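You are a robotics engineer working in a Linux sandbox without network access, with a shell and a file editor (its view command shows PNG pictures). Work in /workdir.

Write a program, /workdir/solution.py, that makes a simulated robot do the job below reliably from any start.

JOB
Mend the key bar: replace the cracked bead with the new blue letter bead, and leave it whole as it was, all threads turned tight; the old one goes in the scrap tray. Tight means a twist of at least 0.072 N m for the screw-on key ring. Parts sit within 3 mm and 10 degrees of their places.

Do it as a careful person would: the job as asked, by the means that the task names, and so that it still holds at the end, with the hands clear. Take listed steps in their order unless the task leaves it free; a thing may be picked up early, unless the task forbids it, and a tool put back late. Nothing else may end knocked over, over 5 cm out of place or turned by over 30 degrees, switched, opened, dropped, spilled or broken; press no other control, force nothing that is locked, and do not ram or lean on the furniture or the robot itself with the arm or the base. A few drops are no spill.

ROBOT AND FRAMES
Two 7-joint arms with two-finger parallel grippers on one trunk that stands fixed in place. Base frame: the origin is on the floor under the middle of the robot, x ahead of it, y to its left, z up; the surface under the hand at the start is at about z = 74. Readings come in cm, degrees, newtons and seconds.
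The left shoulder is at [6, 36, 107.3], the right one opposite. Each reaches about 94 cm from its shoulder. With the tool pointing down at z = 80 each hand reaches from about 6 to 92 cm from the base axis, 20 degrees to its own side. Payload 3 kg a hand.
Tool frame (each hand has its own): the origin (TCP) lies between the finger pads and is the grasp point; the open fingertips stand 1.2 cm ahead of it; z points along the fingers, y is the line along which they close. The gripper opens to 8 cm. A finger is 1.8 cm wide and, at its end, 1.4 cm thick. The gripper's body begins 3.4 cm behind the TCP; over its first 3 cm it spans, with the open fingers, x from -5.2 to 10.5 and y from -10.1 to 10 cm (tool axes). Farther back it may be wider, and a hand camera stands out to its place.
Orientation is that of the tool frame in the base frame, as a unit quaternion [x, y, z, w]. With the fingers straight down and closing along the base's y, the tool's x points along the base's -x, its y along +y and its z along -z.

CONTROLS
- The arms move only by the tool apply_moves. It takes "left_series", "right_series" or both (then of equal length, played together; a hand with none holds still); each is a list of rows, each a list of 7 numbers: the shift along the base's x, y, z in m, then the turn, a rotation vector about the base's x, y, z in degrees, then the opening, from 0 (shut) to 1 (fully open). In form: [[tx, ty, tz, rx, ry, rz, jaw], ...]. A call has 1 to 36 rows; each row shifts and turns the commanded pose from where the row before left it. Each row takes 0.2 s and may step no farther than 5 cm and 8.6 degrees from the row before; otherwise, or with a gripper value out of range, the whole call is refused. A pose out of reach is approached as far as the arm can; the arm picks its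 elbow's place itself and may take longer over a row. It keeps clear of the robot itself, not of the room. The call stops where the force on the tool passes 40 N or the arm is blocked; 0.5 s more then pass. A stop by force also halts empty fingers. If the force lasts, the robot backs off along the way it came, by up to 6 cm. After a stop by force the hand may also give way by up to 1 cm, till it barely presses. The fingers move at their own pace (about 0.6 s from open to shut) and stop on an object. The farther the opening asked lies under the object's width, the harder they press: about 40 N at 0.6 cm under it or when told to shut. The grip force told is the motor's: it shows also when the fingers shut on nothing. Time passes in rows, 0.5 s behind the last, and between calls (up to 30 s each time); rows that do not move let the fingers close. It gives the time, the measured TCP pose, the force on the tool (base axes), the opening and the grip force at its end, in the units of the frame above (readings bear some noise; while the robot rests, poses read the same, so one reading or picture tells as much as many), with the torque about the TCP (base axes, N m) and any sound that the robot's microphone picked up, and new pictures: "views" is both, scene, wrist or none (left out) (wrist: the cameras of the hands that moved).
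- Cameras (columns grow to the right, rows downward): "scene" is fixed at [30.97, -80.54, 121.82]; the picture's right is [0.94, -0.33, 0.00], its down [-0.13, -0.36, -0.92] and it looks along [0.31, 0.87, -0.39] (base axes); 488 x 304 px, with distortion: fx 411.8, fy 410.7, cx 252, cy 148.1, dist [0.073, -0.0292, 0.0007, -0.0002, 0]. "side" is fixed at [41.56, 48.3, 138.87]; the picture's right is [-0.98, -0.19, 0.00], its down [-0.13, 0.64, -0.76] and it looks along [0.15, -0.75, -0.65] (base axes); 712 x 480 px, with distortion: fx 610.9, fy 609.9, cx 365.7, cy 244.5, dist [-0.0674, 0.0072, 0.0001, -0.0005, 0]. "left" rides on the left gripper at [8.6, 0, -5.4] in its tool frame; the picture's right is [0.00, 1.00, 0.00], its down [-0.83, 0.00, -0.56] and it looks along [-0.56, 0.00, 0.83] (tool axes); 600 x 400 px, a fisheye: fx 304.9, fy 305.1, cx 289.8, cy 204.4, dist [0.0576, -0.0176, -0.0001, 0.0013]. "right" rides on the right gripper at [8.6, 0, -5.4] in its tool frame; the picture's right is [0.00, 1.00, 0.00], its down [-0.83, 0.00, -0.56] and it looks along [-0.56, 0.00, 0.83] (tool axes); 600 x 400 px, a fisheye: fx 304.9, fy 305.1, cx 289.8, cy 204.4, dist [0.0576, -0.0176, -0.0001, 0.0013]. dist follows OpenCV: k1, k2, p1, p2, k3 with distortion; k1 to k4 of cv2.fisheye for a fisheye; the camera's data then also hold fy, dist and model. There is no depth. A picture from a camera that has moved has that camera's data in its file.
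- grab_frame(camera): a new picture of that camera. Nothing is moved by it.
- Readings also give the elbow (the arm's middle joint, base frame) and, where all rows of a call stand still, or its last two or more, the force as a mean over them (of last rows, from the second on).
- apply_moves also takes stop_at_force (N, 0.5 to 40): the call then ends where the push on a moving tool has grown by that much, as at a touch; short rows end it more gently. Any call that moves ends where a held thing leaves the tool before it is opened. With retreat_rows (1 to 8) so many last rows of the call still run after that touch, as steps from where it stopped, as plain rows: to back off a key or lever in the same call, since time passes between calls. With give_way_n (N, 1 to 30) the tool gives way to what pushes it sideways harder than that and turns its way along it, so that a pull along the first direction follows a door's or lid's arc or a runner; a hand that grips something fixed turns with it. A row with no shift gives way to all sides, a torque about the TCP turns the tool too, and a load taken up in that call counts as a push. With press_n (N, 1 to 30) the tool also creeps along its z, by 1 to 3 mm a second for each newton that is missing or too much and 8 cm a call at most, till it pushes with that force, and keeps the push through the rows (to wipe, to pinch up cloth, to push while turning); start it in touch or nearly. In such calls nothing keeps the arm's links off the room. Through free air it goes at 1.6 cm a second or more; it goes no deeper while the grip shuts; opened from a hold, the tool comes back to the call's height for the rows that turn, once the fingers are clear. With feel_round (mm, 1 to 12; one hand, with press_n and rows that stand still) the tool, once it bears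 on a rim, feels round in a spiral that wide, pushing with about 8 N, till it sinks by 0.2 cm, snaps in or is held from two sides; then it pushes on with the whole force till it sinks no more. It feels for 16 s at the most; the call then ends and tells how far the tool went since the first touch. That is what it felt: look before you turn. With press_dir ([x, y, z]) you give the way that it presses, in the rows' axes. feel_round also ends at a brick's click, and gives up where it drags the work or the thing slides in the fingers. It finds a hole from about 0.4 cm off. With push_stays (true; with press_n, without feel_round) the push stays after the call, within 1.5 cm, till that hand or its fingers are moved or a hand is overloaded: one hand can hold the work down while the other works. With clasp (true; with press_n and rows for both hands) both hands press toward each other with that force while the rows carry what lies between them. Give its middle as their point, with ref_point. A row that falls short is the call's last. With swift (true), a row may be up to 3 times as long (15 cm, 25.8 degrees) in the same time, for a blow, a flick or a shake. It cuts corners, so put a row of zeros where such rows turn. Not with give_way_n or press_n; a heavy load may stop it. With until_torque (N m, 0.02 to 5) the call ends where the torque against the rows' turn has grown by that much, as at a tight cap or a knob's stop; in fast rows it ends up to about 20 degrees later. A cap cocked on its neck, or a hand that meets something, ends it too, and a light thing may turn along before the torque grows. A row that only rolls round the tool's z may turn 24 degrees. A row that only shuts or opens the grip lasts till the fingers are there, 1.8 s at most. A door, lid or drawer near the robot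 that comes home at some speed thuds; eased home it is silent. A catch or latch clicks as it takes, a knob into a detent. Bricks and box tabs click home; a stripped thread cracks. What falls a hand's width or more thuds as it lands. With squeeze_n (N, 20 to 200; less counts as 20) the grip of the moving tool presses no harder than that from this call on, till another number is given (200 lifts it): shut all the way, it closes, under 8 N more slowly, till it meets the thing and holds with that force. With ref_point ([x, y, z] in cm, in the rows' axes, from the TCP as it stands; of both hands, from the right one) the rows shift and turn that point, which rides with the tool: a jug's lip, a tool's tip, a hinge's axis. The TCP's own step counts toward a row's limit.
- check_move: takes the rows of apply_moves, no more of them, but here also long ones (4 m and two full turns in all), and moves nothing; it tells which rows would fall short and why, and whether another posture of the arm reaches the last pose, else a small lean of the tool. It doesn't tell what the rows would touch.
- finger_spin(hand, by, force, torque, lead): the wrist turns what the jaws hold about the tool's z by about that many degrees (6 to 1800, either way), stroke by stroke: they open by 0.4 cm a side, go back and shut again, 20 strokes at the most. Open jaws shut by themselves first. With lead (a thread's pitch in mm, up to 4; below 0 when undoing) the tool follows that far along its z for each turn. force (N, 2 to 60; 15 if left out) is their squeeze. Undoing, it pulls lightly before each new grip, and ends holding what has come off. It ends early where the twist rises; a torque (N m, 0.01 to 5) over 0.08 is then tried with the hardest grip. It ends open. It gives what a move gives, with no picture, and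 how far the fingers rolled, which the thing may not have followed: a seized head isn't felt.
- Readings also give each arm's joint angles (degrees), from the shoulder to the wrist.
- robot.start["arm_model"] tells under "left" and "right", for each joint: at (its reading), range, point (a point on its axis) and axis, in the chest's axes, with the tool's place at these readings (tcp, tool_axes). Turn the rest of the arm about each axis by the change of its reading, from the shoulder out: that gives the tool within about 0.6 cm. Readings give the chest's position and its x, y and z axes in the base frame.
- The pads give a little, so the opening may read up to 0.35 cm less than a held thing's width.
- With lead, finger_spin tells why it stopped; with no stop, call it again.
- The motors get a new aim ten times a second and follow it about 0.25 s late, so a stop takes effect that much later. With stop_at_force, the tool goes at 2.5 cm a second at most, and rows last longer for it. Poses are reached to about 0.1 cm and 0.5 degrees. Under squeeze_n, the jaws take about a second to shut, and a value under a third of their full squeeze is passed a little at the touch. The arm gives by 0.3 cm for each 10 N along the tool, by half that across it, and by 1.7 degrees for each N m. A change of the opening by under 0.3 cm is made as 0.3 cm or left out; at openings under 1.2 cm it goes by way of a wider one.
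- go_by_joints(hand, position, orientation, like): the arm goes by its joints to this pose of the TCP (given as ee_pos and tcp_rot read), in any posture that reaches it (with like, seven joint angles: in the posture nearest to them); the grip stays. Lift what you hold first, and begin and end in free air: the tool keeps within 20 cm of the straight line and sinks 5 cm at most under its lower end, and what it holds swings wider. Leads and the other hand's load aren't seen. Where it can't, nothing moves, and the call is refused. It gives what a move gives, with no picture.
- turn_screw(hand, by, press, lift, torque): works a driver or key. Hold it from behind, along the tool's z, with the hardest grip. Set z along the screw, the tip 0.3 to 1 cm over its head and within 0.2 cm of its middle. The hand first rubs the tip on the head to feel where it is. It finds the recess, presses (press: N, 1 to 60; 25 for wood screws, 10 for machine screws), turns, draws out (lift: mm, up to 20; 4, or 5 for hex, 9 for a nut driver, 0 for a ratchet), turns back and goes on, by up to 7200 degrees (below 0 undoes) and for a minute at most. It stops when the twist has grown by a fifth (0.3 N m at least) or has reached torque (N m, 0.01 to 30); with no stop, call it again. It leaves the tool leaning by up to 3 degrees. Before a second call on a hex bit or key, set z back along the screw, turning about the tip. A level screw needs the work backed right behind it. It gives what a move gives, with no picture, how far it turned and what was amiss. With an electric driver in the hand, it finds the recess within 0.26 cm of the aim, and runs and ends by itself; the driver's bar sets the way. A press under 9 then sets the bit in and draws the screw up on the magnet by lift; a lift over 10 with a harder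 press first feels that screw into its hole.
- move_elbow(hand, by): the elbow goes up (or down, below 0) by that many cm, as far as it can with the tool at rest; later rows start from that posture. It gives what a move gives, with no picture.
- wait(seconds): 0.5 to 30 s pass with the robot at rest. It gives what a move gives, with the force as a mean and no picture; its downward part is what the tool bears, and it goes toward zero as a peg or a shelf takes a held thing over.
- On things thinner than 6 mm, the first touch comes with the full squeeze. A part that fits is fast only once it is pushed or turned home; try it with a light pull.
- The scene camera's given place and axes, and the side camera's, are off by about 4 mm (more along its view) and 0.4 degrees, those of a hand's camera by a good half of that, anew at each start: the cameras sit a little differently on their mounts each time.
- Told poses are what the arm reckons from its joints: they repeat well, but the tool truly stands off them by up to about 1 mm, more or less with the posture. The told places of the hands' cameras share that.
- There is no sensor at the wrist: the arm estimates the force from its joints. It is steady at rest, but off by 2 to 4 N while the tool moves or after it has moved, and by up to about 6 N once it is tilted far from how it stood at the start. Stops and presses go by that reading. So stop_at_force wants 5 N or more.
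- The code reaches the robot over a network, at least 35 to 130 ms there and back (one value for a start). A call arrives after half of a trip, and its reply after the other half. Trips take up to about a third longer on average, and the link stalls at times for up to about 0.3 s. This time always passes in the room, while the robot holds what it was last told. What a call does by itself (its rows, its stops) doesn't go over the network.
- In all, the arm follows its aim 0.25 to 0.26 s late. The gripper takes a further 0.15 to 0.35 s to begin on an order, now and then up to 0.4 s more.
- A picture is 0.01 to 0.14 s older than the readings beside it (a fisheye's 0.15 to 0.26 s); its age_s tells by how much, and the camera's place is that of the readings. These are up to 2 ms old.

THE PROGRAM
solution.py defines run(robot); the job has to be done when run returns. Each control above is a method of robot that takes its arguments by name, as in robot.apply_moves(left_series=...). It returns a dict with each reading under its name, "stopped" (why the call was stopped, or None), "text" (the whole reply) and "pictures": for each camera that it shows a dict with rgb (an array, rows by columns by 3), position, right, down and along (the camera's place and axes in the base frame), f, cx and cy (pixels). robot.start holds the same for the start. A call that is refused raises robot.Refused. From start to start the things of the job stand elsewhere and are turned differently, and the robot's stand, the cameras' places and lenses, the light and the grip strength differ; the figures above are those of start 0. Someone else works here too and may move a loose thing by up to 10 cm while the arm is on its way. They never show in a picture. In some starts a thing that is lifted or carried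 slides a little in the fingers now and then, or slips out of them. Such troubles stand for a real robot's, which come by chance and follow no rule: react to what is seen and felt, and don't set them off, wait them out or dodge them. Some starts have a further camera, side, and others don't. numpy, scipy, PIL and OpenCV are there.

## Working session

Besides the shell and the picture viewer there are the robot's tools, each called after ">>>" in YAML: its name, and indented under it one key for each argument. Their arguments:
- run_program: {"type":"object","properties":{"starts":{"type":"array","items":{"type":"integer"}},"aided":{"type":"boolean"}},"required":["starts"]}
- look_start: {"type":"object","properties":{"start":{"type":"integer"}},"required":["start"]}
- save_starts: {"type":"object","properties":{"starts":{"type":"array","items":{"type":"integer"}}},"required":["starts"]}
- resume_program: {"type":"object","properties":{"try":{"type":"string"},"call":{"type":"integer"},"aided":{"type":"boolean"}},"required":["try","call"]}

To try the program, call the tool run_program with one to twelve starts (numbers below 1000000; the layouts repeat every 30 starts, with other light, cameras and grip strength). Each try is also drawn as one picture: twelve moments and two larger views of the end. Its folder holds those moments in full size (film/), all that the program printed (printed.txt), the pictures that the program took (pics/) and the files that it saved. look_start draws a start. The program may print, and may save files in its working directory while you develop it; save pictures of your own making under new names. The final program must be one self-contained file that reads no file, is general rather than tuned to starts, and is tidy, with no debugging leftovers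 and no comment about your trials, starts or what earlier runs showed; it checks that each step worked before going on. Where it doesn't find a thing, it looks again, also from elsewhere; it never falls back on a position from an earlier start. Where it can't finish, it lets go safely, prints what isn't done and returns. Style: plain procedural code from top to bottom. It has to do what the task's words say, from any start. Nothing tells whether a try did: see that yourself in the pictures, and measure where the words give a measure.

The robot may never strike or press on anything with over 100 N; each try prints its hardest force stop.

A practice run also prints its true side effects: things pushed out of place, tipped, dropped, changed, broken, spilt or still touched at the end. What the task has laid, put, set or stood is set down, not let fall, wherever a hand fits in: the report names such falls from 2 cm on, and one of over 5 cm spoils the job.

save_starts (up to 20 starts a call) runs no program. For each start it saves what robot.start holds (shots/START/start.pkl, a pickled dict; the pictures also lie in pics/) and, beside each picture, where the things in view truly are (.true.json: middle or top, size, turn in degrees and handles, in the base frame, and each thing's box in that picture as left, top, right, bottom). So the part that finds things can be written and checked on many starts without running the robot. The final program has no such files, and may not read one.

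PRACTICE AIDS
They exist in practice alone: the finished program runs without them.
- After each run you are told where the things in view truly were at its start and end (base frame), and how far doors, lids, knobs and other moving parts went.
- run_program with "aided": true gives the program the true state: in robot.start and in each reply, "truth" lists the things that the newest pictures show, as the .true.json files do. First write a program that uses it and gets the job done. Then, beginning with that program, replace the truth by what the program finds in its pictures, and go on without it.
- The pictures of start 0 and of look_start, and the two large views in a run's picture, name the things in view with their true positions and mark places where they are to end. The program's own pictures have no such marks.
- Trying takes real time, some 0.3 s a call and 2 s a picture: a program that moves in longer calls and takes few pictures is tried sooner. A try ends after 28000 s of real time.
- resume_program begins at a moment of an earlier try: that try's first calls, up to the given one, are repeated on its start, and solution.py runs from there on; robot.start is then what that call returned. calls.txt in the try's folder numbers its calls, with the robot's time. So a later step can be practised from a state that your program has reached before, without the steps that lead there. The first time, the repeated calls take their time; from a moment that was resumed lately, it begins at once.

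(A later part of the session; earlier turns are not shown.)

View /workdir/v/end.png

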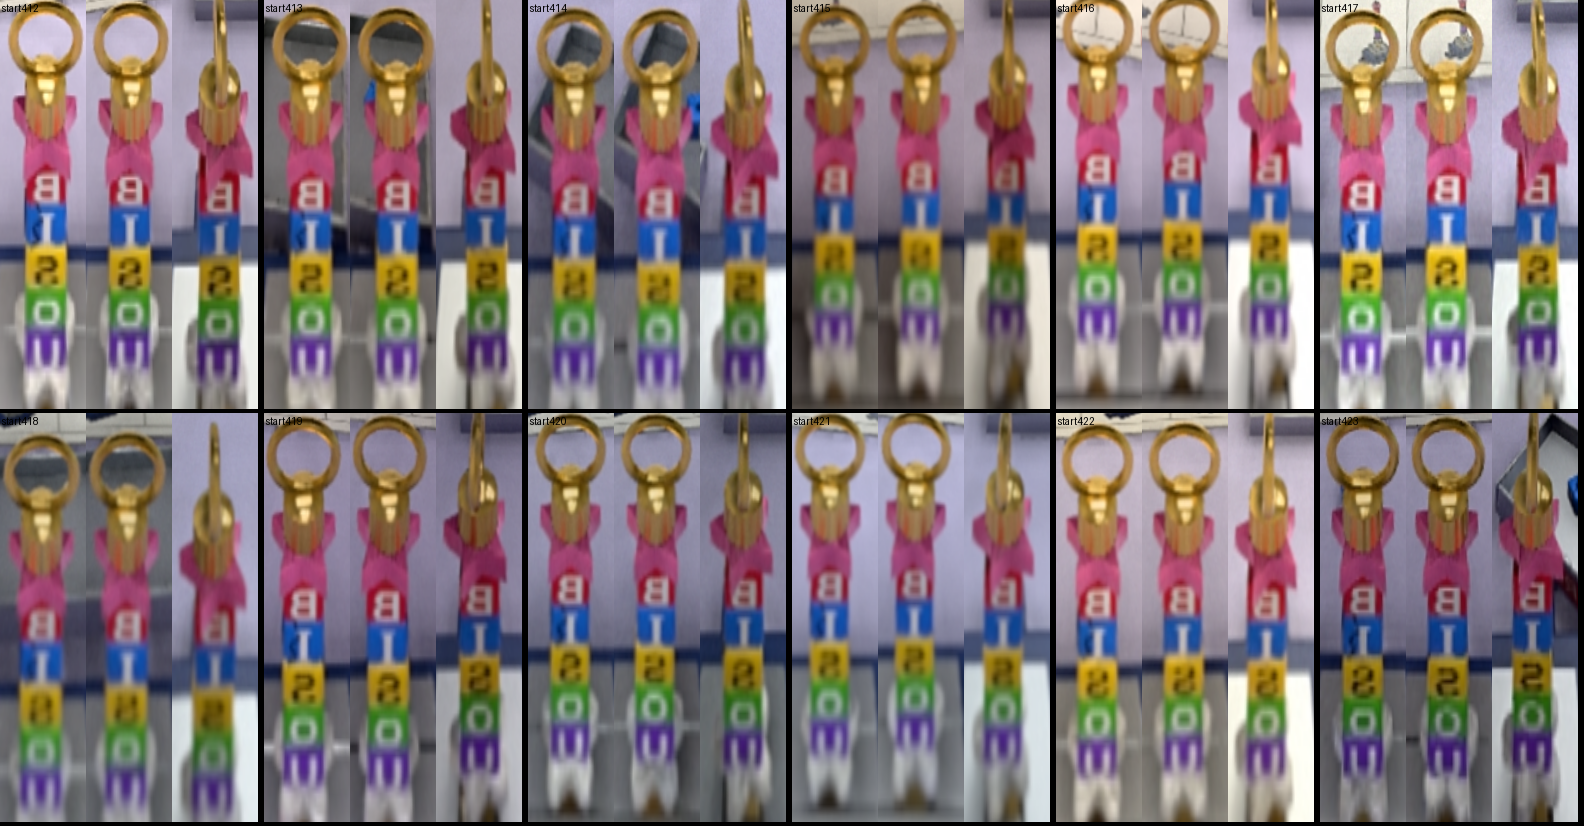

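>>> run_program:
  starts: [424,425,426,427,428,429,430,431,432,433,434,435]

```text
start 424: the program ran to its end; ended at 701 s after 465 calls; force stops 0; side effects: none; picture: runs/068_start424/film.png
truly, at the start (base frame, cm): bead bar middle [78.5, -1.5, 81.0], turned -90.0 degrees; flower bead middle [78.5, -1.5, 77.6], turned -90.0 degrees; letter bead middle [78.5, -1.5, 78.8], turned -90.0 degrees; letter bead middle [78.5, -1.5, 80.2], turned -90.0 degrees; letter bead middle [78.5, -1.5, 81.6], turned -90.0 degrees; letter bead middle [81.3, -19.4, 75.6], turned 5.0 degrees; letter bead middle [78.5, -1.5, 84.4], turned -90.0 degrees; star bead middle [78.6, -1.5, 85.5], turned -90.0 degrees; screw-on key ring middle [78.5, -1.6, 88.0], turned -90.0 degrees; cracked bead middle [78.5, -1.5, 83.0], turned -90.0 degrees; scrap tray top [76.5, 18.5, 74.4], turned -90.0 degrees; spare bead middle [71.3, -21.8, 75.6], turned -112.0 degrees; capsule cup middle [65.5, -39.0, 75.3], turned -90.0 degrees; felt bead board middle [72.3, -19.7, 74.5], turned -116.0 degrees; spare bead middle [75.3, -13.5, 75.6], turned -115.0 degrees
truly, at the end (base frame, cm): bead bar middle [78.5, -1.5, 81.0], turned -89.0 degrees; flower bead middle [78.5, -1.5, 77.6], turned -90.0 degrees; letter bead middle [78.5, -1.5, 78.8], turned -90.0 degrees; letter bead middle [78.5, -1.5, 80.2], turned -90.0 degrees; letter bead middle [78.5, -1.5, 81.6], turned -90.0 degrees; letter bead middle [78.5, -1.6, 83.0], turned -90.0 degrees; letter bead middle [78.5, -1.6, 84.4], turned -89.0 degrees; star bead middle [78.6, -1.6, 85.5], turned -89.0 degrees; screw-on key ring middle [78.5, -1.6, 88.0], turned -88.0 degrees; cracked bead middle [75.8, 17.5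, 75.1], turned -165.0 degrees; scrap tray top [76.5, 18.5, 74.4], turned -90.0 degrees; capsule cup middle [65.5, -39.0, 75.3], turned -90.0 degrees; capsule cup middle [64.5, -47.5, 75.3], turned -90.0 degrees
The key bar is mended.

start 425: the program ran to its end; ended at 736 s after 476 calls; force stops 0; side effects: none; picture: runs/068_start425/film.png
truly, at the start (base frame, cm): bead bar middle [68.5, -16.5, 81.0], turned -90.0 degrees; flower bead middle [68.5, -16.5, 77.6], turned -90.0 degrees; letter bead middle [68.5, -16.5, 78.8], turned -90.0 degrees; letter bead middle [68.5, -16.5, 80.2], turned -90.0 degrees; letter bead middle [68.5, -16.5, 81.6], turned -90.0 degrees; letter bead middle [49.9, -31.6, 75.6], turned 93.0 degrees; letter bead middle [68.5, -16.5, 84.4], turned -90.0 degrees; star bead middle [68.6, -16.5, 85.5], turned -90.0 degrees; screw-on key ring middle [68.5, -16.6, 88.0], turned -90.0 degrees; cracked bead middle [68.5, -16.5, 83.0], turned -90.0 degrees; scrap tray top [66.5, 3.5, 74.4], turned -90.0 degrees; spare bead middle [62.3, -36.6, 75.6], turned -48.0 degrees; spare bead middle [56.6, -29.4, 75.6], turned -51.0 degrees; capsule cup middle [55.5, -54.0, 75.3], turned -90.0 degrees; felt bead board middle [60.9, -34.8, 74.5], turned -52.0 degrees; capsule cup middle [65.0, -54.0, 75.3], turned -90.0 degrees
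truly, at the end (base frame, cm): bead bar middle [68.5, -16.5, 81.0], turned -89.0 degrees; flower bead middle [68.5, -16.5, 77.6], turned -89.0 degrees; letter bead middle [68.5, -16.5, 78.8], turned -89.0 degrees; letter bead middle [68.5, -16.5, 80.2], turned -89.0 degrees; letter bead middle [68.5, -16.5, 81.6], turned -90.0 degrees; letter bead middle [68.5, -16.5, 83.0], turned 89.0 degrees; letter bead middle [68.5, -16.5, 84.4], turned -91.0 degrees; star bead middle [68.7, -16.5, 85.5], turned -93.0 degrees; screw-on key ring middle [68.5, -16.6, 88.0], turned -88.0 degrees; cracked bead middle [66.4, 3.5, 75.1], turned -180.0 degrees; scrap tray top [66.5, 3.5, 74.4], turned -90.0 degrees; spare bead middle [56.6, -29.4, 75.6], turned -51.0 degrees; spare bead middle [62.3, -36.6, 75.6], turned -48.0 degrees; felt bead board middle [60.9, -34.8, 74.5], turned -52.0 degrees; capsule cup middle [55.5, -54.0, 75.3], turned -90.0 degrees
The key bar is mended.

start 426: the program ran to its end; ended at 309 s after 234 calls; force stops 0; side effects: none; picture: runs/068_start426/film.png
truly, at the start (base frame, cm): bead bar middle [78.5, -6.5, 81.0], turned -90.0 degrees; flower bead middle [78.5, -6.5, 77.6], turned -90.0 degrees; letter bead middle [78.5, -6.5, 78.8], turned -90.0 degrees; letter bead middle [78.5, -6.5, 80.2], turned -90.0 degrees; letter bead middle [78.5, -6.5, 81.6], turned -90.0 degrees; letter bead middle [90.8, -15.8, 74.7], turned -104.0 degrees; letter bead middle [78.5, -6.5, 84.4], turned -90.0 degrees; star bead middle [78.6, -6.5, 85.5], turned -90.0 degrees; screw-on key ring middle [78.5, -6.6, 88.0], turned -90.0 degrees; cracked bead middle [78.5, -6.5, 83.0], turned -90.0 degrees; scrap tray top [85.3,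 -1.1, 74.4], turned 98.0 degrees
truly, at the end (base frame, cm): bead bar middle [78.5, -6.5, 81.0], turned -87.0 degrees; flower bead middle [78.5, -6.5, 77.6], turned -87.0 degrees; letter bead middle [78.5, -6.5, 78.8], turned -87.0 degrees; letter bead middle [78.5, -6.5, 80.2], turned -87.0 degrees; letter bead middle [78.5, -6.5, 81.6], turned -87.0 degrees; letter bead middle [90.8, -15.8, 74.7], turned -104.0 degrees; letter bead middle [66.5, -0.9, 74.7], turned -87.0 degrees; star bead middle [66.6, -12.0, 74.4], turned -95.0 degrees; screw-on key ring middle [70.8, 4.0, 76.0], turned -17.0 degrees; cracked bead middle [65.1, -6.6, 74.7], turned 180.0 degrees; scrap tray top [85.3, -1.1, 74.4], turned 98.0 degrees; capsule cup middle [65.5, -44.0, 75.3], turned -90.0 degrees; capsule cup middle [64.5, -52.5, 75.3], turned -90.0 degrees
Stopped: the scrap tray is not to be found.
Not done: lay it in the scrap tray; thread the new bead; put the red bead back; put the star bead back; screw the key ring on tight; turn the beads in line.

start 427: the program ran to its end; ended at 694 s after 446 calls; force stops 0; side effects: none; picture: runs/068_start427/film.png
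truly, at the start (base frame, cm): bead bar middle [68.5, -21.5, 81.0], turned -90.0 degrees; flower bead middle [68.5, -21.5, 77.6], turned -90.0 degrees; letter bead middle [68.5, -21.5, 78.8], turned -90.0 degrees; letter bead middle [68.5, -21.5, 80.2], turned -90.0 degrees; letter bead middle [68.5, -21.5, 81.6], turned -90.0 degrees; letter bead middle [58.1, -17.5, 74.7], turned 67.0 degrees; letter bead middle [68.5, -21.5, 84.4], turned -90.0 degrees; star bead middle [68.6, -21.5, 85.5], turned -90.0 degrees; screw-on key ring middle [68.5, -21.6, 88.0], turned -90.0 degrees; cracked bead middle [68.5, -21.5, 83.0], turned -90.0 degrees; scrap tray top [66.5, -1.5, 74.4], turned -90.0 degrees; scrap tray middle [66.5, -1.5, 75.1], turned -90.0 degrees; capsule cup middle [55.5, -59.0, 75.3], turned -90.0 degrees; spare bead middle [65.5, -43.8, 75.6], turned -86.0 degrees; felt bead board middle [65.5, -41.5, 74.5], turned -90.0 degrees; spare bead middle [65.5, -34.6, 75.6], turned -89.0 degrees
truly, at the end (base frame, cm): bead bar middle [68.5, -21.5, 81.0], turned -89.0 degrees; flower bead middle [68.5, -21.5, 77.6], turned -92.0 degrees; letter bead middle [68.5, -21.5, 78.8], turned -92.0 degrees; letter bead middle [68.5, -21.5, 80.2], turned -92.0 degrees; letter bead middle [68.5, -21.5, 81.6], turned -91.0 degrees; letter bead middle [68.5, -21.4, 83.0], turned 180.0 degrees; letter bead middle [68.5, -21.5, 84.4], turned -91.0 degrees; star bead middle [68.6, -21.5, 85.5], turned -89.0 degrees; screw-on key ring middle [68.5, -21.5, 88.0], turned -90.0 degrees; cracked bead middle [66.3, -1.4, 75.1], turned -180.0 degrees; scrap tray top [66.5, -1.5, 74.4], turned -90.0 degrees; spare bead middle [65.5, -34.6, 75.6], turned -89.0 degrees;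 spare bead middle [65.5, -43.8, 75.6], turned -86.0 degrees; felt bead board middle [65.5, -41.5, 74.5], turned -90.0 degrees; capsule cup middle [55.5, -59.0, 75.3], turned -90.0 degrees
The key bar is mended.

start 428: the program ran to its end; ended at 647 s after 424 calls; force stops 0; side effects: none; picture: runs/068_start428/film.png
truly, at the start (base frame, cm): bead bar middle [58.5, -11.5, 81.0], turned -90.0 degrees; flower bead middle [58.5, -11.5, 77.6], turned -90.0 degrees; letter bead middle [58.5, -11.5, 78.8], turned -90.0 degrees; letter bead middle [58.5, -11.5, 80.2], turned -90.0 degrees; letter bead middle [58.5, -11.5, 81.6], turned -90.0 degrees; letter bead middle [52.3, -18.2, 75.6], turned 78.0 degrees; letter bead middle [58.5, -11.5, 84.4], turned -90.0 degrees; star bead middle [58.6, -11.5, 85.5], turned -90.0 degrees; screw-on key ring middle [58.5, -11.6, 88.0], turned -90.0 degrees; cracked bead middle [58.5, -11.5, 83.0], turned -90.0 degrees; scrap tray top [56.5, 8.5, 74.4], turned -90.0 degrees; spare bead middle [56.5, -29.6, 75.6], turned -100.0 degrees; felt bead board middle [57.0, -27.4, 74.5], turned -104.0 degrees; spare bead middle [58.7, -20.7, 75.6], turned -103.0 degrees; scrap tray middle [56.5, 8.5, 75.1], turned -90.0 degrees; capsule cup middle [55.0, -49.0, 75.3], turned -90.0 degrees
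truly, at the end (base frame, cm): bead bar middle [58.5, -11.5, 81.0], turned -89.0 degrees; flower bead middle [58.5, -11.5, 77.6], turned -90.0 degrees; letter bead middle [58.5, -11.5, 78.8], turned -90.0 degrees; letter bead middle [58.5, -11.5, 80.2], turned -90.0 degrees; letter bead middle [58.5, -11.5, 81.6], turned -90.0 degrees; letter bead middle [58.5, -11.5, 83.0], turned 89.0 degrees; letter bead middle [58.5, -11.5, 84.4], turned -91.0 degrees; star bead middle [58.7, -11.5, 85.5], turned -91.0 degrees; screw-on key ring middle [58.5, -11.5, 88.0], turned -90.0 degrees; cracked bead middle [56.4, 8.6, 75.1], turned 180.0 degrees; scrap tray top [56.5, 8.5, 74.4], turned -90.0 degrees; capsule cup middle [45.5, -49.0, 75.3], turned -90.0 degrees; spare bead middle [56.5, -29.6, 75.6], turned -100.0 degrees; capsule cup middle [55.0, -49.0, 75.3], turned -90.0 degrees; felt bead board middle [57.0, -27.4, 74.5], turned -104.0 degrees; capsule cup middle [44.5, -57.5, 75.3], turned -90.0 degrees
The key bar is mended.

start 429: the program ran to its end; ended at 676 s after 442 calls; force stops 0; side effects: none; picture: runs/068_start429/film.png
truly, at the start (base frame, cm): flower bead middle [78.5, -1.5, 77.6], turned -90.0 degrees; letter bead middle [78.5, -1.5, 78.8], turned -90.0 degrees; letter bead middle [78.5, -1.5, 80.2], turned -90.0 degrees; letter bead middle [78.5, -1.5, 81.6], turned -90.0 degrees; letter bead middle [71.7, -4.5, 74.7], turned 157.0 degrees; letter bead middle [78.5, -1.5, 84.4], turned -90.0 degrees; star bead middle [78.6, -1.5, 85.5], turned -90.0 degrees; screw-on key ring middle [78.5, -1.6, 88.0], turned -90.0 degrees; cracked bead middle [78.5, -1.5, 83.0], turned -90.0 degrees; scrap tray top [70.7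, 4.7, 74.4], turned 62.0 degrees; capsule cup middle [65.5, -39.0, 75.3], turned -90.0 degrees; spare bead middle [75.5, -23.8, 75.6], turned -86.0 degrees; capsule cup middle [64.5, -47.5, 75.3], turned -90.0 degrees; capsule cup middle [75.0, -39.0, 75.3], turned -90.0 degrees; felt bead board middle [75.5, -21.5, 74.5], turned -90.0 degrees; capsule cup middle [74.0, -47.5, 75.3], turned -90.0 degrees
truly, at the end (base frame, cm): flower bead middle [78.5, -1.6, 77.6], turned -90.0 degrees; letter bead middle [78.5, -1.6, 78.8], turned -90.0 degrees; letter bead middle [78.5, -1.6, 80.2], turned -90.0 degrees; letter bead middle [78.5, -1.6, 81.6], turned -90.0 degrees; letter bead middle [78.5, -1.6, 83.0], turned 179.0 degrees; letter bead middle [78.5, -1.6, 84.4], turned -90.0 degrees; star bead middle [78.7, -1.6, 85.5], turned -94.0 degrees; screw-on key ring middle [78.5, -1.6, 88.0], turned -88.0 degrees; cracked bead middle [70.6, 4.5, 75.1], turned -180.0 degrees; scrap tray top [70.7, 4.7, 74.4], turned 62.0 degrees; capsule cup middle [65.5, -39.0, 75.3], turned -90.0 degrees; capsule cup middle [64.5, -47.5, 75.3], turned -90.0 degrees
The key bar is mended.

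start 430: the program ran to its end; ended at 699 s after 484 calls; force stops 0; side effects: none; picture: runs/068_start430/film.png
truly, at the start (base frame, cm): flower bead middle [63.5, -6.5, 77.6], turned -90.0 degrees; letter bead middle [63.5, -6.5, 78.8], turned -90.0 degrees; letter bead middle [63.5, -6.5, 80.2], turned -90.0 degrees; letter bead middle [63.5, -6.5, 81.6], turned -90.0 degrees; letter bead middle [58.5, -12.2, 74.7], turned -167.0 degrees; letter bead middle [63.5, -6.5, 84.4], turned -90.0 degrees; star bead middle [63.6, -6.5, 85.5], turned -90.0 degrees; screw-on key ring middle [63.5, -6.6, 88.0], turned -90.0 degrees; cracked bead middle [63.5, -6.5, 83.0], turned -90.0 degrees; scrap tray top [61.5, 13.5, 74.4], turned -90.0 degrees; scrap tray middle [61.5, 13.5, 75.1], turned -90.0 degrees; spare bead middle [60.5, -19.6, 75.6], turned -89.0 degrees; spare bead middle [60.5, -28.8, 75.6], turned -86.0 degrees; felt bead board middle [60.5, -26.5, 74.5], turned -90.0 degrees; leaflet middle [89.5, -18.1, 87.3], turned -89.0 degrees; capsule cup middle [60.0, -44.0, 75.3], turned -90.0 degrees
truly, at the end (base frame, cm): flower bead middle [63.6, -6.6, 77.6], turned -91.0 degrees; letter bead middle [63.5, -6.5, 78.8], turned -91.0 degrees; letter bead middle [63.5, -6.5, 80.2], turned -91.0 degrees; letter bead middle [63.5, -6.5, 81.6], turned -91.0 degrees; letter bead middle [63.6, -6.5, 83.0], turned -91.0 degrees; letter bead middle [63.5, -6.5, 84.4], turned -89.0 degrees; star bead middle [63.7, -6.6, 85.5], turned -87.0 degrees; screw-on key ring middle [63.5, -6.6, 88.0], turned -93.0 degrees; cracked bead middle [61.4, 13.5, 75.1], turned 179.0 degrees; scrap tray top [61.5, 13.5, 74.4], turned -90.0 degrees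; capsule cup middle [50.5, -44.0, 75.3], turned -90.0 degrees; capsule cup middle [49.5, -52.5, 75.3], turned -90.0 degrees; spare bead middle [60.5, -28.8, 75.6], turned -86.0 degrees; capsule cup middle [60.0, -44.0, 75.3], turned -90.0 degrees; felt bead board middle [60.5, -26.5, 74.5], turned -90.0 degrees; capsule cup middle [59.0, -52.5, 75.3], turned -90.0 degrees
The key bar is mended.

start 431: the program ran to its end; ended at 740 s after 467 calls; force stops 0; side effects: none; picture: runs/068_start431/film.png
truly, at the start (base frame, cm): bead bar middle [73.5, -6.5, 81.0], turned -90.0 degrees; flower bead middle [73.5, -6.5, 77.6], turned -90.0 degrees; letter bead middle [73.5, -6.5, 78.8], turned -90.0 degrees; letter bead middle [73.5, -6.5, 80.2], turned -90.0 degrees; letter bead middle [73.5, -6.5, 81.6], turned -90.0 degrees; letter bead middle [87.1, -0.8, 74.7], turned -139.0 degrees; letter bead middle [73.5, -6.5, 84.4], turned -90.0 degrees; star bead middle [73.6, -6.5, 85.5], turned -90.0 degrees; screw-on key ring middle [73.5, -6.6, 88.0], turned -90.0 degrees; cracked bead middle [73.5, -6.5, 83.0], turned -90.0 degrees; scrap tray top [71.5, 13.5, 74.4], turned -90.0 degrees; spare bead middle [70.5, -19.6, 75.6], turned -89.0 degrees; spare bead middle [70.5, -28.8, 75.6], turned -86.0 degrees; felt bead board middle [70.5, -26.5, 74.5], turned -90.0 degrees; capsule cup middle [60.5, -44.0, 75.3], turned -90.0 degrees; scrap tray middle [71.5, 13.5, 75.1], turned -90.0 degrees
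truly, at the end (base frame, cm): bead bar middle [73.5, -6.5, 81.0], turned -91.0 degrees; flower bead middle [73.5, -6.5, 77.6], turned -89.0 degrees; letter bead middle [73.5, -6.5, 78.8], turned -89.0 degrees; letter bead middle [73.5, -6.5, 80.2], turned -89.0 degrees; letter bead middle [73.5, -6.5, 81.6], turned -89.0 degrees; letter bead middle [73.5, -6.5, 83.0], turned 0.0 degrees; letter bead middle [73.5, -6.5, 84.4], turned -90.0 degrees; star bead middle [73.6, -6.5, 85.5], turned -89.0 degrees; screw-on key ring middle [73.5, -6.6, 88.0], turned -90.0 degrees; cracked bead middle [71.4, 13.4, 75.1], turned -176.0 degrees; scrap tray top [71.5, 13.5, 74.4], turned -90.0 degrees; capsule cup middle [60.5, -44.0, 75.3], turned -90.0 degrees; capsule cup middle [59.5, -52.5, 75.3], turned -90.0 degrees
The key bar is mended.

start 432: the program ran to its end; ended at 801 s after 516 calls; force stops 0; side effects: none; picture: runs/068_start432/film.png
truly, at the start (base frame, cm): bead bar middle [63.5, -16.5, 81.0], turned -90.0 degrees; flower bead middle [63.5, -16.5, 77.6], turned -90.0 degrees; letter bead middle [63.5, -16.5, 78.8], turned -90.0 degrees; letter bead middle [63.5, -16.5, 80.2], turned -90.0 degrees; letter bead middle [63.5, -16.5, 81.6], turned -90.0 degrees; letter bead middle [71.6, -17.7, 74.7], turned 71.0 degrees; letter bead middle [63.5, -16.5, 84.4], turned -90.0 degrees; star bead middle [63.6, -16.5, 85.5], turned -90.0 degrees; screw-on key ring middle [63.5, -16.6, 88.0], turned -90.0 degrees; cracked bead middle [63.5, -16.5, 83.0], turned -90.0 degrees; scrap tray top [61.5, 3.5, 74.4], turned -90.0 degrees; scrap tray middle [61.5, 3.5, 75.1], turned -90.0 degrees; spare bead middle [60.5, -38.8, 75.6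], turned -86.0 degrees; spare bead middle [60.5, -29.6, 75.6], turned -89.0 degrees; felt bead board middle [60.5, -36.5, 74.5], turned -90.0 degrees; capsule cup middle [50.5, -54.0, 75.3], turned -90.0 degrees
truly, at the end (base frame, cm): bead bar middle [63.5, -16.5, 81.0], turned -89.0 degrees; flower bead middle [63.4, -16.6, 77.6], turned -96.0 degrees; letter bead middle [63.4, -16.6, 78.8], turned -96.0 degrees; letter bead middle [63.4, -16.6, 80.2], turned -96.0 degrees; letter bead middle [63.4, -16.6, 81.6], turned -96.0 degrees; letter bead middle [63.4, -16.6, 83.0], turned 0.0 degrees; letter bead middle [63.4, -16.6, 84.4], turned -90.0 degrees; star bead middle [63.5, -16.6, 85.5], turned -93.0 degrees; screw-on key ring middle [63.5, -16.6, 88.0], turned -88.0 degrees; cracked bead middle [61.4, 3.7, 75.1], turned 180.0 degrees; scrap tray top [61.5, 3.5, 74.4], turned -90.0 degrees; spare bead middle [60.5, -38.8, 75.6], turned -86.0 degrees; spare bead middle [60.5, -29.6, 75.6], turned -89.0 degrees; felt bead board middle [60.5, -36.5, 74.5], turned -90.0 degrees; capsule cup middle [50.5, -54.0, 75.3], turned -90.0 degrees; capsule cup middle [60.0, -54.0, 75.3], turned -90.0 degrees
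The key bar is mended.

start 433: the program ran to its end; ended at 674 s after 452 calls; force stops 0; side effects: none; picture: runs/068_start433/film.png
truly, at the start (base frame, cm): bead bar middle [73.5, -1.5, 81.0], turned -90.0 degrees; flower bead middle [73.5, -1.5, 77.6], turned -90.0 degrees; letter bead middle [73.5, -1.5, 78.8], turned -90.0 degrees; letter bead middle [73.5, -1.5, 80.2], turned -90.0 degrees; letter bead middle [73.5, -1.5, 81.6], turned -90.0 degrees; letter bead middle [64.6, -8.2, 74.7], turned 110.0 degrees; letter bead middle [73.5, -1.5, 84.4], turned -90.0 degrees; star bead middle [73.6, -1.5, 85.5], turned -90.0 degrees; screw-on key ring middle [73.5, -1.6, 88.0], turned -90.0 degrees; cracked bead middle [73.5, -1.5, 83.0], turned -90.0 degrees; scrap tray top [71.5, 18.5, 74.4], turned -90.0 degrees; scrap tray middle [71.5, 18.5, 75.1], turned -90.0 degrees; spare bead middle [70.5, -23.8, 75.6], turned -86.0 degrees; capsule cup middle [60.5, -39.0, 75.3], turned -90.0 degrees; felt bead board middle [70.5, -21.5, 74.5], turned -90.0 degrees; spare bead middle [70.5, -14.6, 75.6], turned -89.0 degrees
truly, at the end (base frame, cm): bead bar middle [73.5, -1.6, 81.0], turned -90.0 degrees; flower bead middle [73.5, -1.6, 77.6], turned -90.0 degrees; letter bead middle [73.5, -1.6, 78.8], turned -90.0 degrees; letter bead middle [73.5, -1.6, 80.2], turned -90.0 degrees; letter bead middle [73.5, -1.6, 81.6], turned -90.0 degrees; letter bead middle [73.5, -1.5, 83.0], turned 178.0 degrees; letter bead middle [73.5, -1.5, 84.4], turned -91.0 degrees; star bead middle [73.7, -1.5, 85.5], turned -93.0 degrees; screw-on key ring middle [73.5, -1.6, 88.0], turned -89.0 degrees; cracked bead middle [71.5, 18.6,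 75.1], turned -151.0 degrees; scrap tray top [71.5, 18.5, 74.4], turned -90.0 degrees; capsule cup middle [60.5, -39.0, 75.3], turned -90.0 degrees; capsule cup middle [59.5, -47.5, 75.3], turned -90.0 degrees; capsule cup middle [70.0, -39.0, 75.3], turned -90.0 degrees
The key bar is mended.

start 434: the program ran to its end; ended at 730 s after 483 calls; force stops 0; side effects: none; picture: runs/068_start434/film.png
truly, at the start (base frame, cm): bead bar middle [73.5, -1.5, 81.0], turned -90.0 degrees; flower bead middle [73.5, -1.5, 77.6], turned -90.0 degrees; letter bead middle [73.5, -1.5, 78.8], turned -90.0 degrees; letter bead middle [73.5, -1.5, 80.2], turned -90.0 degrees; letter bead middle [73.5, -1.5, 81.6], turned -90.0 degrees; letter bead middle [83.3, 3.5, 74.7], turned -137.0 degrees; letter bead middle [73.5, -1.5, 84.4], turned -90.0 degrees; star bead middle [73.6, -1.5, 85.5], turned -90.0 degrees; screw-on key ring middle [73.5, -1.6, 88.0], turned -90.0 degrees; cracked bead middle [73.5, -1.5, 83.0], turned -90.0 degrees; scrap tray top [71.5, 18.5, 74.4], turned -90.0 degrees; scrap tray middle [71.5, 18.5, 75.1], turned -90.0 degrees; spare bead middle [70.5, -23.8, 75.6], turned -86.0 degrees; spare bead middle [70.5, -14.6, 75.6], turned -89.0 degrees; capsule cup middle [60.5, -39.0, 75.3], turned -90.0 degrees; felt bead board middle [70.5, -21.5, 74.5], turned -90.0 degrees
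truly, at the end (base frame, cm): bead bar middle [73.5, -1.6, 81.0], turned -89.0 degrees; flower bead middle [73.5, -1.6, 77.6], turned -89.0 degrees; letter bead middle [73.5, -1.6, 78.8], turned -89.0 degrees; letter bead middle [73.5, -1.6, 80.2], turned -89.0 degrees; letter bead middle [73.5, -1.6, 81.6], turned -89.0 degrees; letter bead middle [73.5, -1.6, 83.0], turned 1.0 degrees; letter bead middle [73.5, -1.6, 84.4], turned -90.0 degrees; star bead middle [73.7, -1.6, 85.5], turned -95.0 degrees; screw-on key ring middle [73.5, -1.6, 88.0], turned -92.0 degrees; cracked bead middle [71.5, 18.5, 75.1], turned -150.0 degrees; scrap tray top [71.5, 18.5, 74.4], turned -90.0 degrees; capsule cup middle [60.5, -39.0, 75.3], turned -90.0 degrees; capsule cup middle [59.5, -47.5, 75.3], turned -90.0 degrees; capsule cup middle [70.0, -39.0, 75.3], turned -90.0 degrees
The key bar is mended.

start 435: the program ran to its end; ended at 715 s after 476 calls; force stops 0; side effects: none; picture: runs/068_start435/film.png
truly, at the start (base frame, cm): bead bar middle [63.5, -16.5, 81.0], turned -90.0 degrees; flower bead middle [63.5, -16.5, 77.6], turned -90.0 degrees; letter bead middle [63.5, -16.5, 78.8], turned -90.0 degrees; letter bead middle [63.5, -16.5, 80.2], turned -90.0 degrees; letter bead middle [63.5, -16.5, 81.6], turned -90.0 degrees; letter bead middle [59.7, -30.9, 75.6], turned -159.0 degrees; letter bead middle [63.5, -16.5, 84.4], turned -90.0 degrees; star bead middle [63.6, -16.5, 85.5], turned -90.0 degrees; screw-on key ring middle [63.5, -16.6, 88.0], turned -90.0 degrees; cracked bead middle [63.5, -16.5, 83.0], turned -90.0 degrees; scrap tray top [61.5, 3.5, 74.4], turned -90.0 degrees; spare bead middle [56.8, -33.1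, 75.6], turned -89.0 degrees; spare bead middle [56.7, -42.3, 75.6], turned -86.0 degrees; felt bead board middle [56.7, -40.0, 74.5], turned -90.0 degrees; capsule cup middle [50.5, -54.0, 75.3], turned -90.0 degrees; scrap tray middle [61.5, 3.5, 75.1], turned -90.0 degrees
truly, at the end (base frame, cm): bead bar middle [63.5, -16.5, 81.0], turned -89.0 degrees; flower bead middle [63.5, -16.5, 77.6], turned -89.0 degrees; letter bead middle [63.5, -16.5, 78.8], turned -89.0 degrees; letter bead middle [63.5, -16.5, 80.2], turned -89.0 degrees; letter bead middle [63.5, -16.5, 81.6], turned -89.0 degrees; letter bead middle [63.5, -16.5, 83.0], turned -91.0 degrees; letter bead middle [63.5, -16.4, 84.4], turned -89.0 degrees; star bead middle [63.6, -16.5, 85.5], turned -86.0 degrees; screw-on key ring middle [63.5, -16.5, 88.0], turned -87.0 degrees; cracked bead middle [61.4, 3.4, 75.1], turned 179.0 degrees; scrap tray top [61.5, 3.5, 74.4], turned -90.0 degrees; spare bead middle [56.8, -33.1, 75.6], turned -89.0 degrees; spare bead middle [56.7, -42.3, 75.6], turned -86.0 degrees; felt bead board middle [56.7, -40.0, 74.5], turned -90.0 degrees; capsule cup middle [50.5, -54.0, 75.3], turned -90.0 degrees; capsule cup middle [60.0, -54.0, 75.3], turned -90.0 degrees
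The key bar is mended.
```

```bash
cd /workdir && python3 - <<'E'
for d in ('067_start417','067_start419'):
    L=[l.split() for l in open(f'runs/{d}/calls.txt')]
    t=[0]+[float(l[1]) for l in L]
    s=''
    for i,l in enumerate(L):
        k={'apply_moves':f'{t[i+1]-t[i]:.1f}','grab_frame':'G','check_move':'C','finger_spin':'S\n','wait':'W'}.get(l[3],l[3])
        s+=(f'[{l[0]}]' if i%40==0 else '')+k+' '
    print(d); print(s)
E
```

```text
067_start417
[1]2.7 1.3 G 1.4 G 2.0 G 2.2 G 3.5 4.6 0.9 0.8 G 1.4 G 1.0 2.7 1.2 1.5 1.1 0.8 2.4 1.1 2.2 1.1 0.8 2.1 1.2 2.2 1.0 0.8 2.1 1.2 2.1 1.0 0.7 2.2 1.2 2.1 [41]1.2 0.7 2.3 1.2 2.2 1.2 0.7 2.2 1.3 2.2 1.1 0.8 2.2 1.1 2.2 G 1.2 G 1.3 1.0 0.7 2.2 1.2 2.1 G 1.2 G 1.3 1.2 0.7 2.2 1.4 2.3 G 1.1 G 1.3 1.1 0.8 2.2 [81]1.1 2.2 G 1.2 G 1.3 1.2 0.7 2.2 1.3 2.3 G 1.2 G 1.3 1.2 0.7 2.2 1.3 2.2 G 1.1 G 1.3 G 1.0 C 2.4 2.1 3.0 0.8 1.1 1.0 6.3 0.7 0.8 G 1.4 G 0.8 [121]2.0 1.1 1.6 C 2.3 4.2 2.9 0.8 1.0 1.0 4.1 0.7 0.8 G 1.3 G 0.9 2.3 1.3 1.9 C 2.4 3.1 3.0 0.8 1.1 0.8 4.1 0.8 0.8 G 1.4 G 0.9 0.8 0.8 2.9 1.2 2.3 3.2 [161]G C 1.5 2.0 2.9 0.8 1.1 2.0 0.8 0.7 G 1.4 G 3.3 G 3.1 0.7 0.8 G 1.3 G 1.6 0.7 0.8 G 1.3 G C 0.9 5.8 3.6 0.7 0.8 0.7 0.8 0.7 0.8 2.0 1.3 0.7 [201]C 3.5 3.2 3.0 0.7 1.0 2.5 0.8 0.7 G 1.4 G C 0.8 1.0 1.1 G 1.4 G 0.9 1.2 1.7 2.0 1.1 4.4 G 0.8 0.7 2.8 1.9 1.6 1.1 3.4 0.8 0.7 G 1.4 G 2.3 0.8 [241]0.7 G 1.4 G C 0.7 0.8 1.3 G 1.4 G 0.9 0.9 1.8 0.7 0.8 0.8 0.7 0.8 0.8 1.9 1.3 2.8 G 0.8 0.8 0.7 0.8 0.7 0.8 0.8 0.7 2.8 1.3 1.6 1.2 3.3 0.8 0.7 G [281]1.4 G 2.2 0.8 0.8 G 1.4 G C 1.2 0.8 1.3 G 1.4 G 0.9 1.0 2.2 0.7 0.8 1.9 1.2 2.8 G 0.8 0.8 2.7 0.8 1.5 1.2 3.4 0.7 0.8 G 1.4 G 2.4 0.8 0.7 G [321]1.4 G C 0.8 1.5 1.2 G 1.4 G 4.2 1.2 1.8 1.9 1.2 3.0 G 0.8 0.7 0.8 0.7 0.8 0.8 4.2 2.1 0.7 5.2 0.7 G 1.2 G 1.3 1.2 0.7 2.2 1.3 S
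 1.2 0.8 2.2 1.3 [361]S
 1.2 0.8 2.2 1.3 S
 1.3 0.7 2.3 1.1 S
 1.2 0.9 2.1 1.2 S
 1.2 0.8 2.1 1.2 S
 1.2 0.8 2.1 1.2 S
 1.0 0.7 2.2 1.3 S
 1.3 0.7 2.2 1.3 S
 1.2 0.8 2.2 1.3 [401]S
 1.2 0.8 2.2 1.3 S
 1.2 0.8 2.4 1.1 S
 1.2 S
 1.2 4.0 0.7 0.7 G 1.5 G C C C 2.3 4.1 1.3 1.7 1.3 1.2 1.3 1.2 1.0 3.6 0.7 0.8 G 1.4 G 0.9 1.3 [441]3.0 
067_start419
[1]2.5 1.2 G 1.4 G 1.9 G 2.1 G 3.4 4.2 0.8 0.8 G 1.4 G 1.0 0.7 0.8 0.8 0.8 0.7 0.8 2.8 1.4 1.7 1.1 0.8 2.3 1.2 2.2 1.1 0.8 2.2 1.2 2.1 1.2 0.8 2.2 1.1 [41]2.4 1.2 0.8 2.2 1.1 2.2 1.2 0.8 2.1 1.2 2.3 1.2 0.7 2.2 1.2 2.2 1.2 0.8 2.2 1.2 2.1 G 1.4 G 1.4 1.1 0.8 2.2 1.2 2.2 G 1.2 G 1.3 1.4 0.8 2.2 1.1 2.2 G [81]1.2 G 1.3 1.2 0.8 2.1 1.2 2.2 G 1.2 G 1.3 1.2 0.8 2.2 1.1 2.2 G 1.2 G 1.3 1.2 0.8 2.1 1.2 2.2 G 1.2 G 1.3 G 1.0 C 2.6 2.2 3.0 0.7 1.0 1.2 6.2 [121]0.8 0.8 G 1.4 G 0.9 0.7 0.8 0.8 0.7 0.8 0.8 2.0 1.0 1.5 C 2.2 4.2 3.0 0.8 1.1 1.0 4.0 0.8 0.8 G 1.4 G 0.8 2.4 1.2 1.9 C 2.5 2.2 3.0 0.8 1.1 0.8 4.0 [161]0.8 0.7 G 1.4 G 0.8 3.0 1.2 2.4 3.5 G C 1.8 1.9 3.0 0.8 1.5 2.2 0.8 0.7 G 1.4 G 3.2 G 2.9 0.8 0.8 G 1.4 G 2.2 0.8 0.9 G 1.4 G C 1.2 1.0 [201]1.3 G 1.4 G 0.9 1.1 1.8 0.8 0.8 1.9 1.2 2.9 G 0.8 0.7 0.8 0.8 0.8 0.8 0.8 0.7 2.8 2.0 1.6 1.2 3.3 0.8 0.8 G 1.4 G 2.5 0.8 0.8 G 1.4 G C 0.8 0.7 [241]1.6 G 1.6 G 0.9 1.0 1.8 0.8 0.7 0.8 0.8 0.8 0.7 2.0 1.2 2.8 G 0.8 0.8 2.8 1.3 1.6 1.0 3.4 0.8 0.7 G 1.4 G 2.2 0.8 0.8 G 1.4 G C 1.0 0.8 1.4 G [281]1.5 G 1.0 1.0 2.2 0.7 0.8 2.0 1.3 2.5 G 0.8 0.8 0.8 0.7 2.8 0.8 1.6 1.2 3.3 0.8 0.8 G 1.5 G 2.5 0.8 0.7 G 1.4 G C 0.8 1.8 1.3 G 1.4 G 4.8 1.0 [321]1.8 1.9 1.4 3.0 G 0.8 0.8 3.9 0.8 5.2 0.8 G 1.3 G 1.3 1.1 0.8 2.2 1.2 S
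 1.3 0.8 2.2 1.2 S
 1.2 0.8 2.2 1.2 S
 1.4 0.8 2.3 1.2 S
 1.3 0.8 2.1 1.2 S
 [361]1.2 0.8 2.2 1.3 S
 1.3 0.8 2.2 1.3 S
 1.3 0.9 2.1 1.4 S
 1.4 0.7 2.3 1.4 S
 1.2 0.8 2.3 1.4 S
 1.4 0.7 2.2 1.2 S
 1.3 0.8 2.1 1.4 S
 1.3 S
 1.3 3.8 0.8 [401]0.7 G 1.5 G C C C 2.9 4.9 1.3 1.4 1.4 1.3 1.3 1.2 1.0 3.6 0.8 0.7 G 1.4 G 1.0 1.3 3.0 
```

```bash
cd /workdir; md5sum solution.py final_candidate_2.py; ls runs/068_start426 runs/068_start426/pics | head -150; cat runs/068_start426/printed.txt; tail -40 runs/068_start426/calls.txt
```

```text
a4502c4277a2b840c2e331bd4debe53d  solution.py
a4502c4277a2b840c2e331bd4debe53d  final_candidate_2.py
runs/068_start426:
calls.txt
film
film.png
pics
printed.txt
solution.py

runs/068_start426/pics:
000_left.json
000_left.png
000_right.json
000_right.png
000_scene.json
000_scene.png
000_side.json
000_side.png
003_right.json
003_right.png
005_right.json
005_right.png
008_right.json
008_right.png
010_right.json
010_right.png
016_right.json
016_right.png
018_right.json
018_right.png
075_right.json
075_right.png
077_right.json
077_right.png
086_right.json
086_right.png
089_right.json
089_right.png
097_right.json
097_right.png
099_right.json
099_right.png
108_right.json
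108_right.png
110_right.json
110_right.png
118_right.json
118_right.png
120_right.json
120_right.png
129_right.json
129_right.png
131_right.json
131_right.png
133_right.json
133_right.png
147_right.json
147_right.png
150_right.json
150_right.png
173_right.json
173_right.png
176_right.json
176_right.png
199_right.json
199_right.png
201_right.json
201_right.png
215_right.json
215_right.png
227_left.json
227_left.png
229_left.json
229_left.png
231_left.json
231_left.png
234_left.json
234_left.png
238_left.json
238_left.png
240_left.json
240_left.png
242_left.json
242_left.png
244_left.json
244_left.png
247_left.json
247_left.png
249_left.json
249_left.png
251_left.json
251_left.png
253_left.json
253_left.png
255_left.json
255_left.png
257_left.json
257_left.png
260_left.json
260_left.png
262_left.json
262_left.png
264_left.json
264_left.png
266_left.json
266_left.png
268_left.json
268_left.png
Stopped: the scrap tray is not to be found.
Not done: lay it in the scrap tray; thread the new bead; put the red bead back; put the star bead back; screw the key ring on tight; turn the beads in line.
195 258.2 s apply_moves
196 258.6 s grab_frame
197 261.3 s apply_moves
198 261.6 s grab_frame
199 263.8 s apply_moves
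200 264.1 s grab_frame
201 267.6 s apply_moves
202 268.4 s apply_moves
203 269.1 s apply_moves
204 269.5 s grab_frame
205 270.8 s apply_moves
206 271.2 s grab_frame
207 274.6 s apply_moves
208 274.9 s grab_frame
209 277.6 s apply_moves
210 278.0 s grab_frame
211 279.3 s apply_moves
212 279.7 s grab_frame
213 281.7 s apply_moves
214 282.0 s grab_frame
215 283.5 s apply_moves
216 283.9 s grab_frame
217 286.4 s apply_moves
218 286.8 s grab_frame
219 288.9 s apply_moves
220 289.3 s grab_frame
221 291.5 s apply_moves
222 291.9 s grab_frame
223 293.8 s apply_moves
224 294.2 s grab_frame
225 297.5 s apply_moves
226 297.9 s grab_frame
227 300.0 s apply_moves
228 300.4 s grab_frame
229 303.1 s apply_moves
230 303.4 s grab_frame
231 305.0 s apply_moves
232 305.3 s grab_frame
233 307.4 s apply_moves
234 308.5 s apply_moves
```

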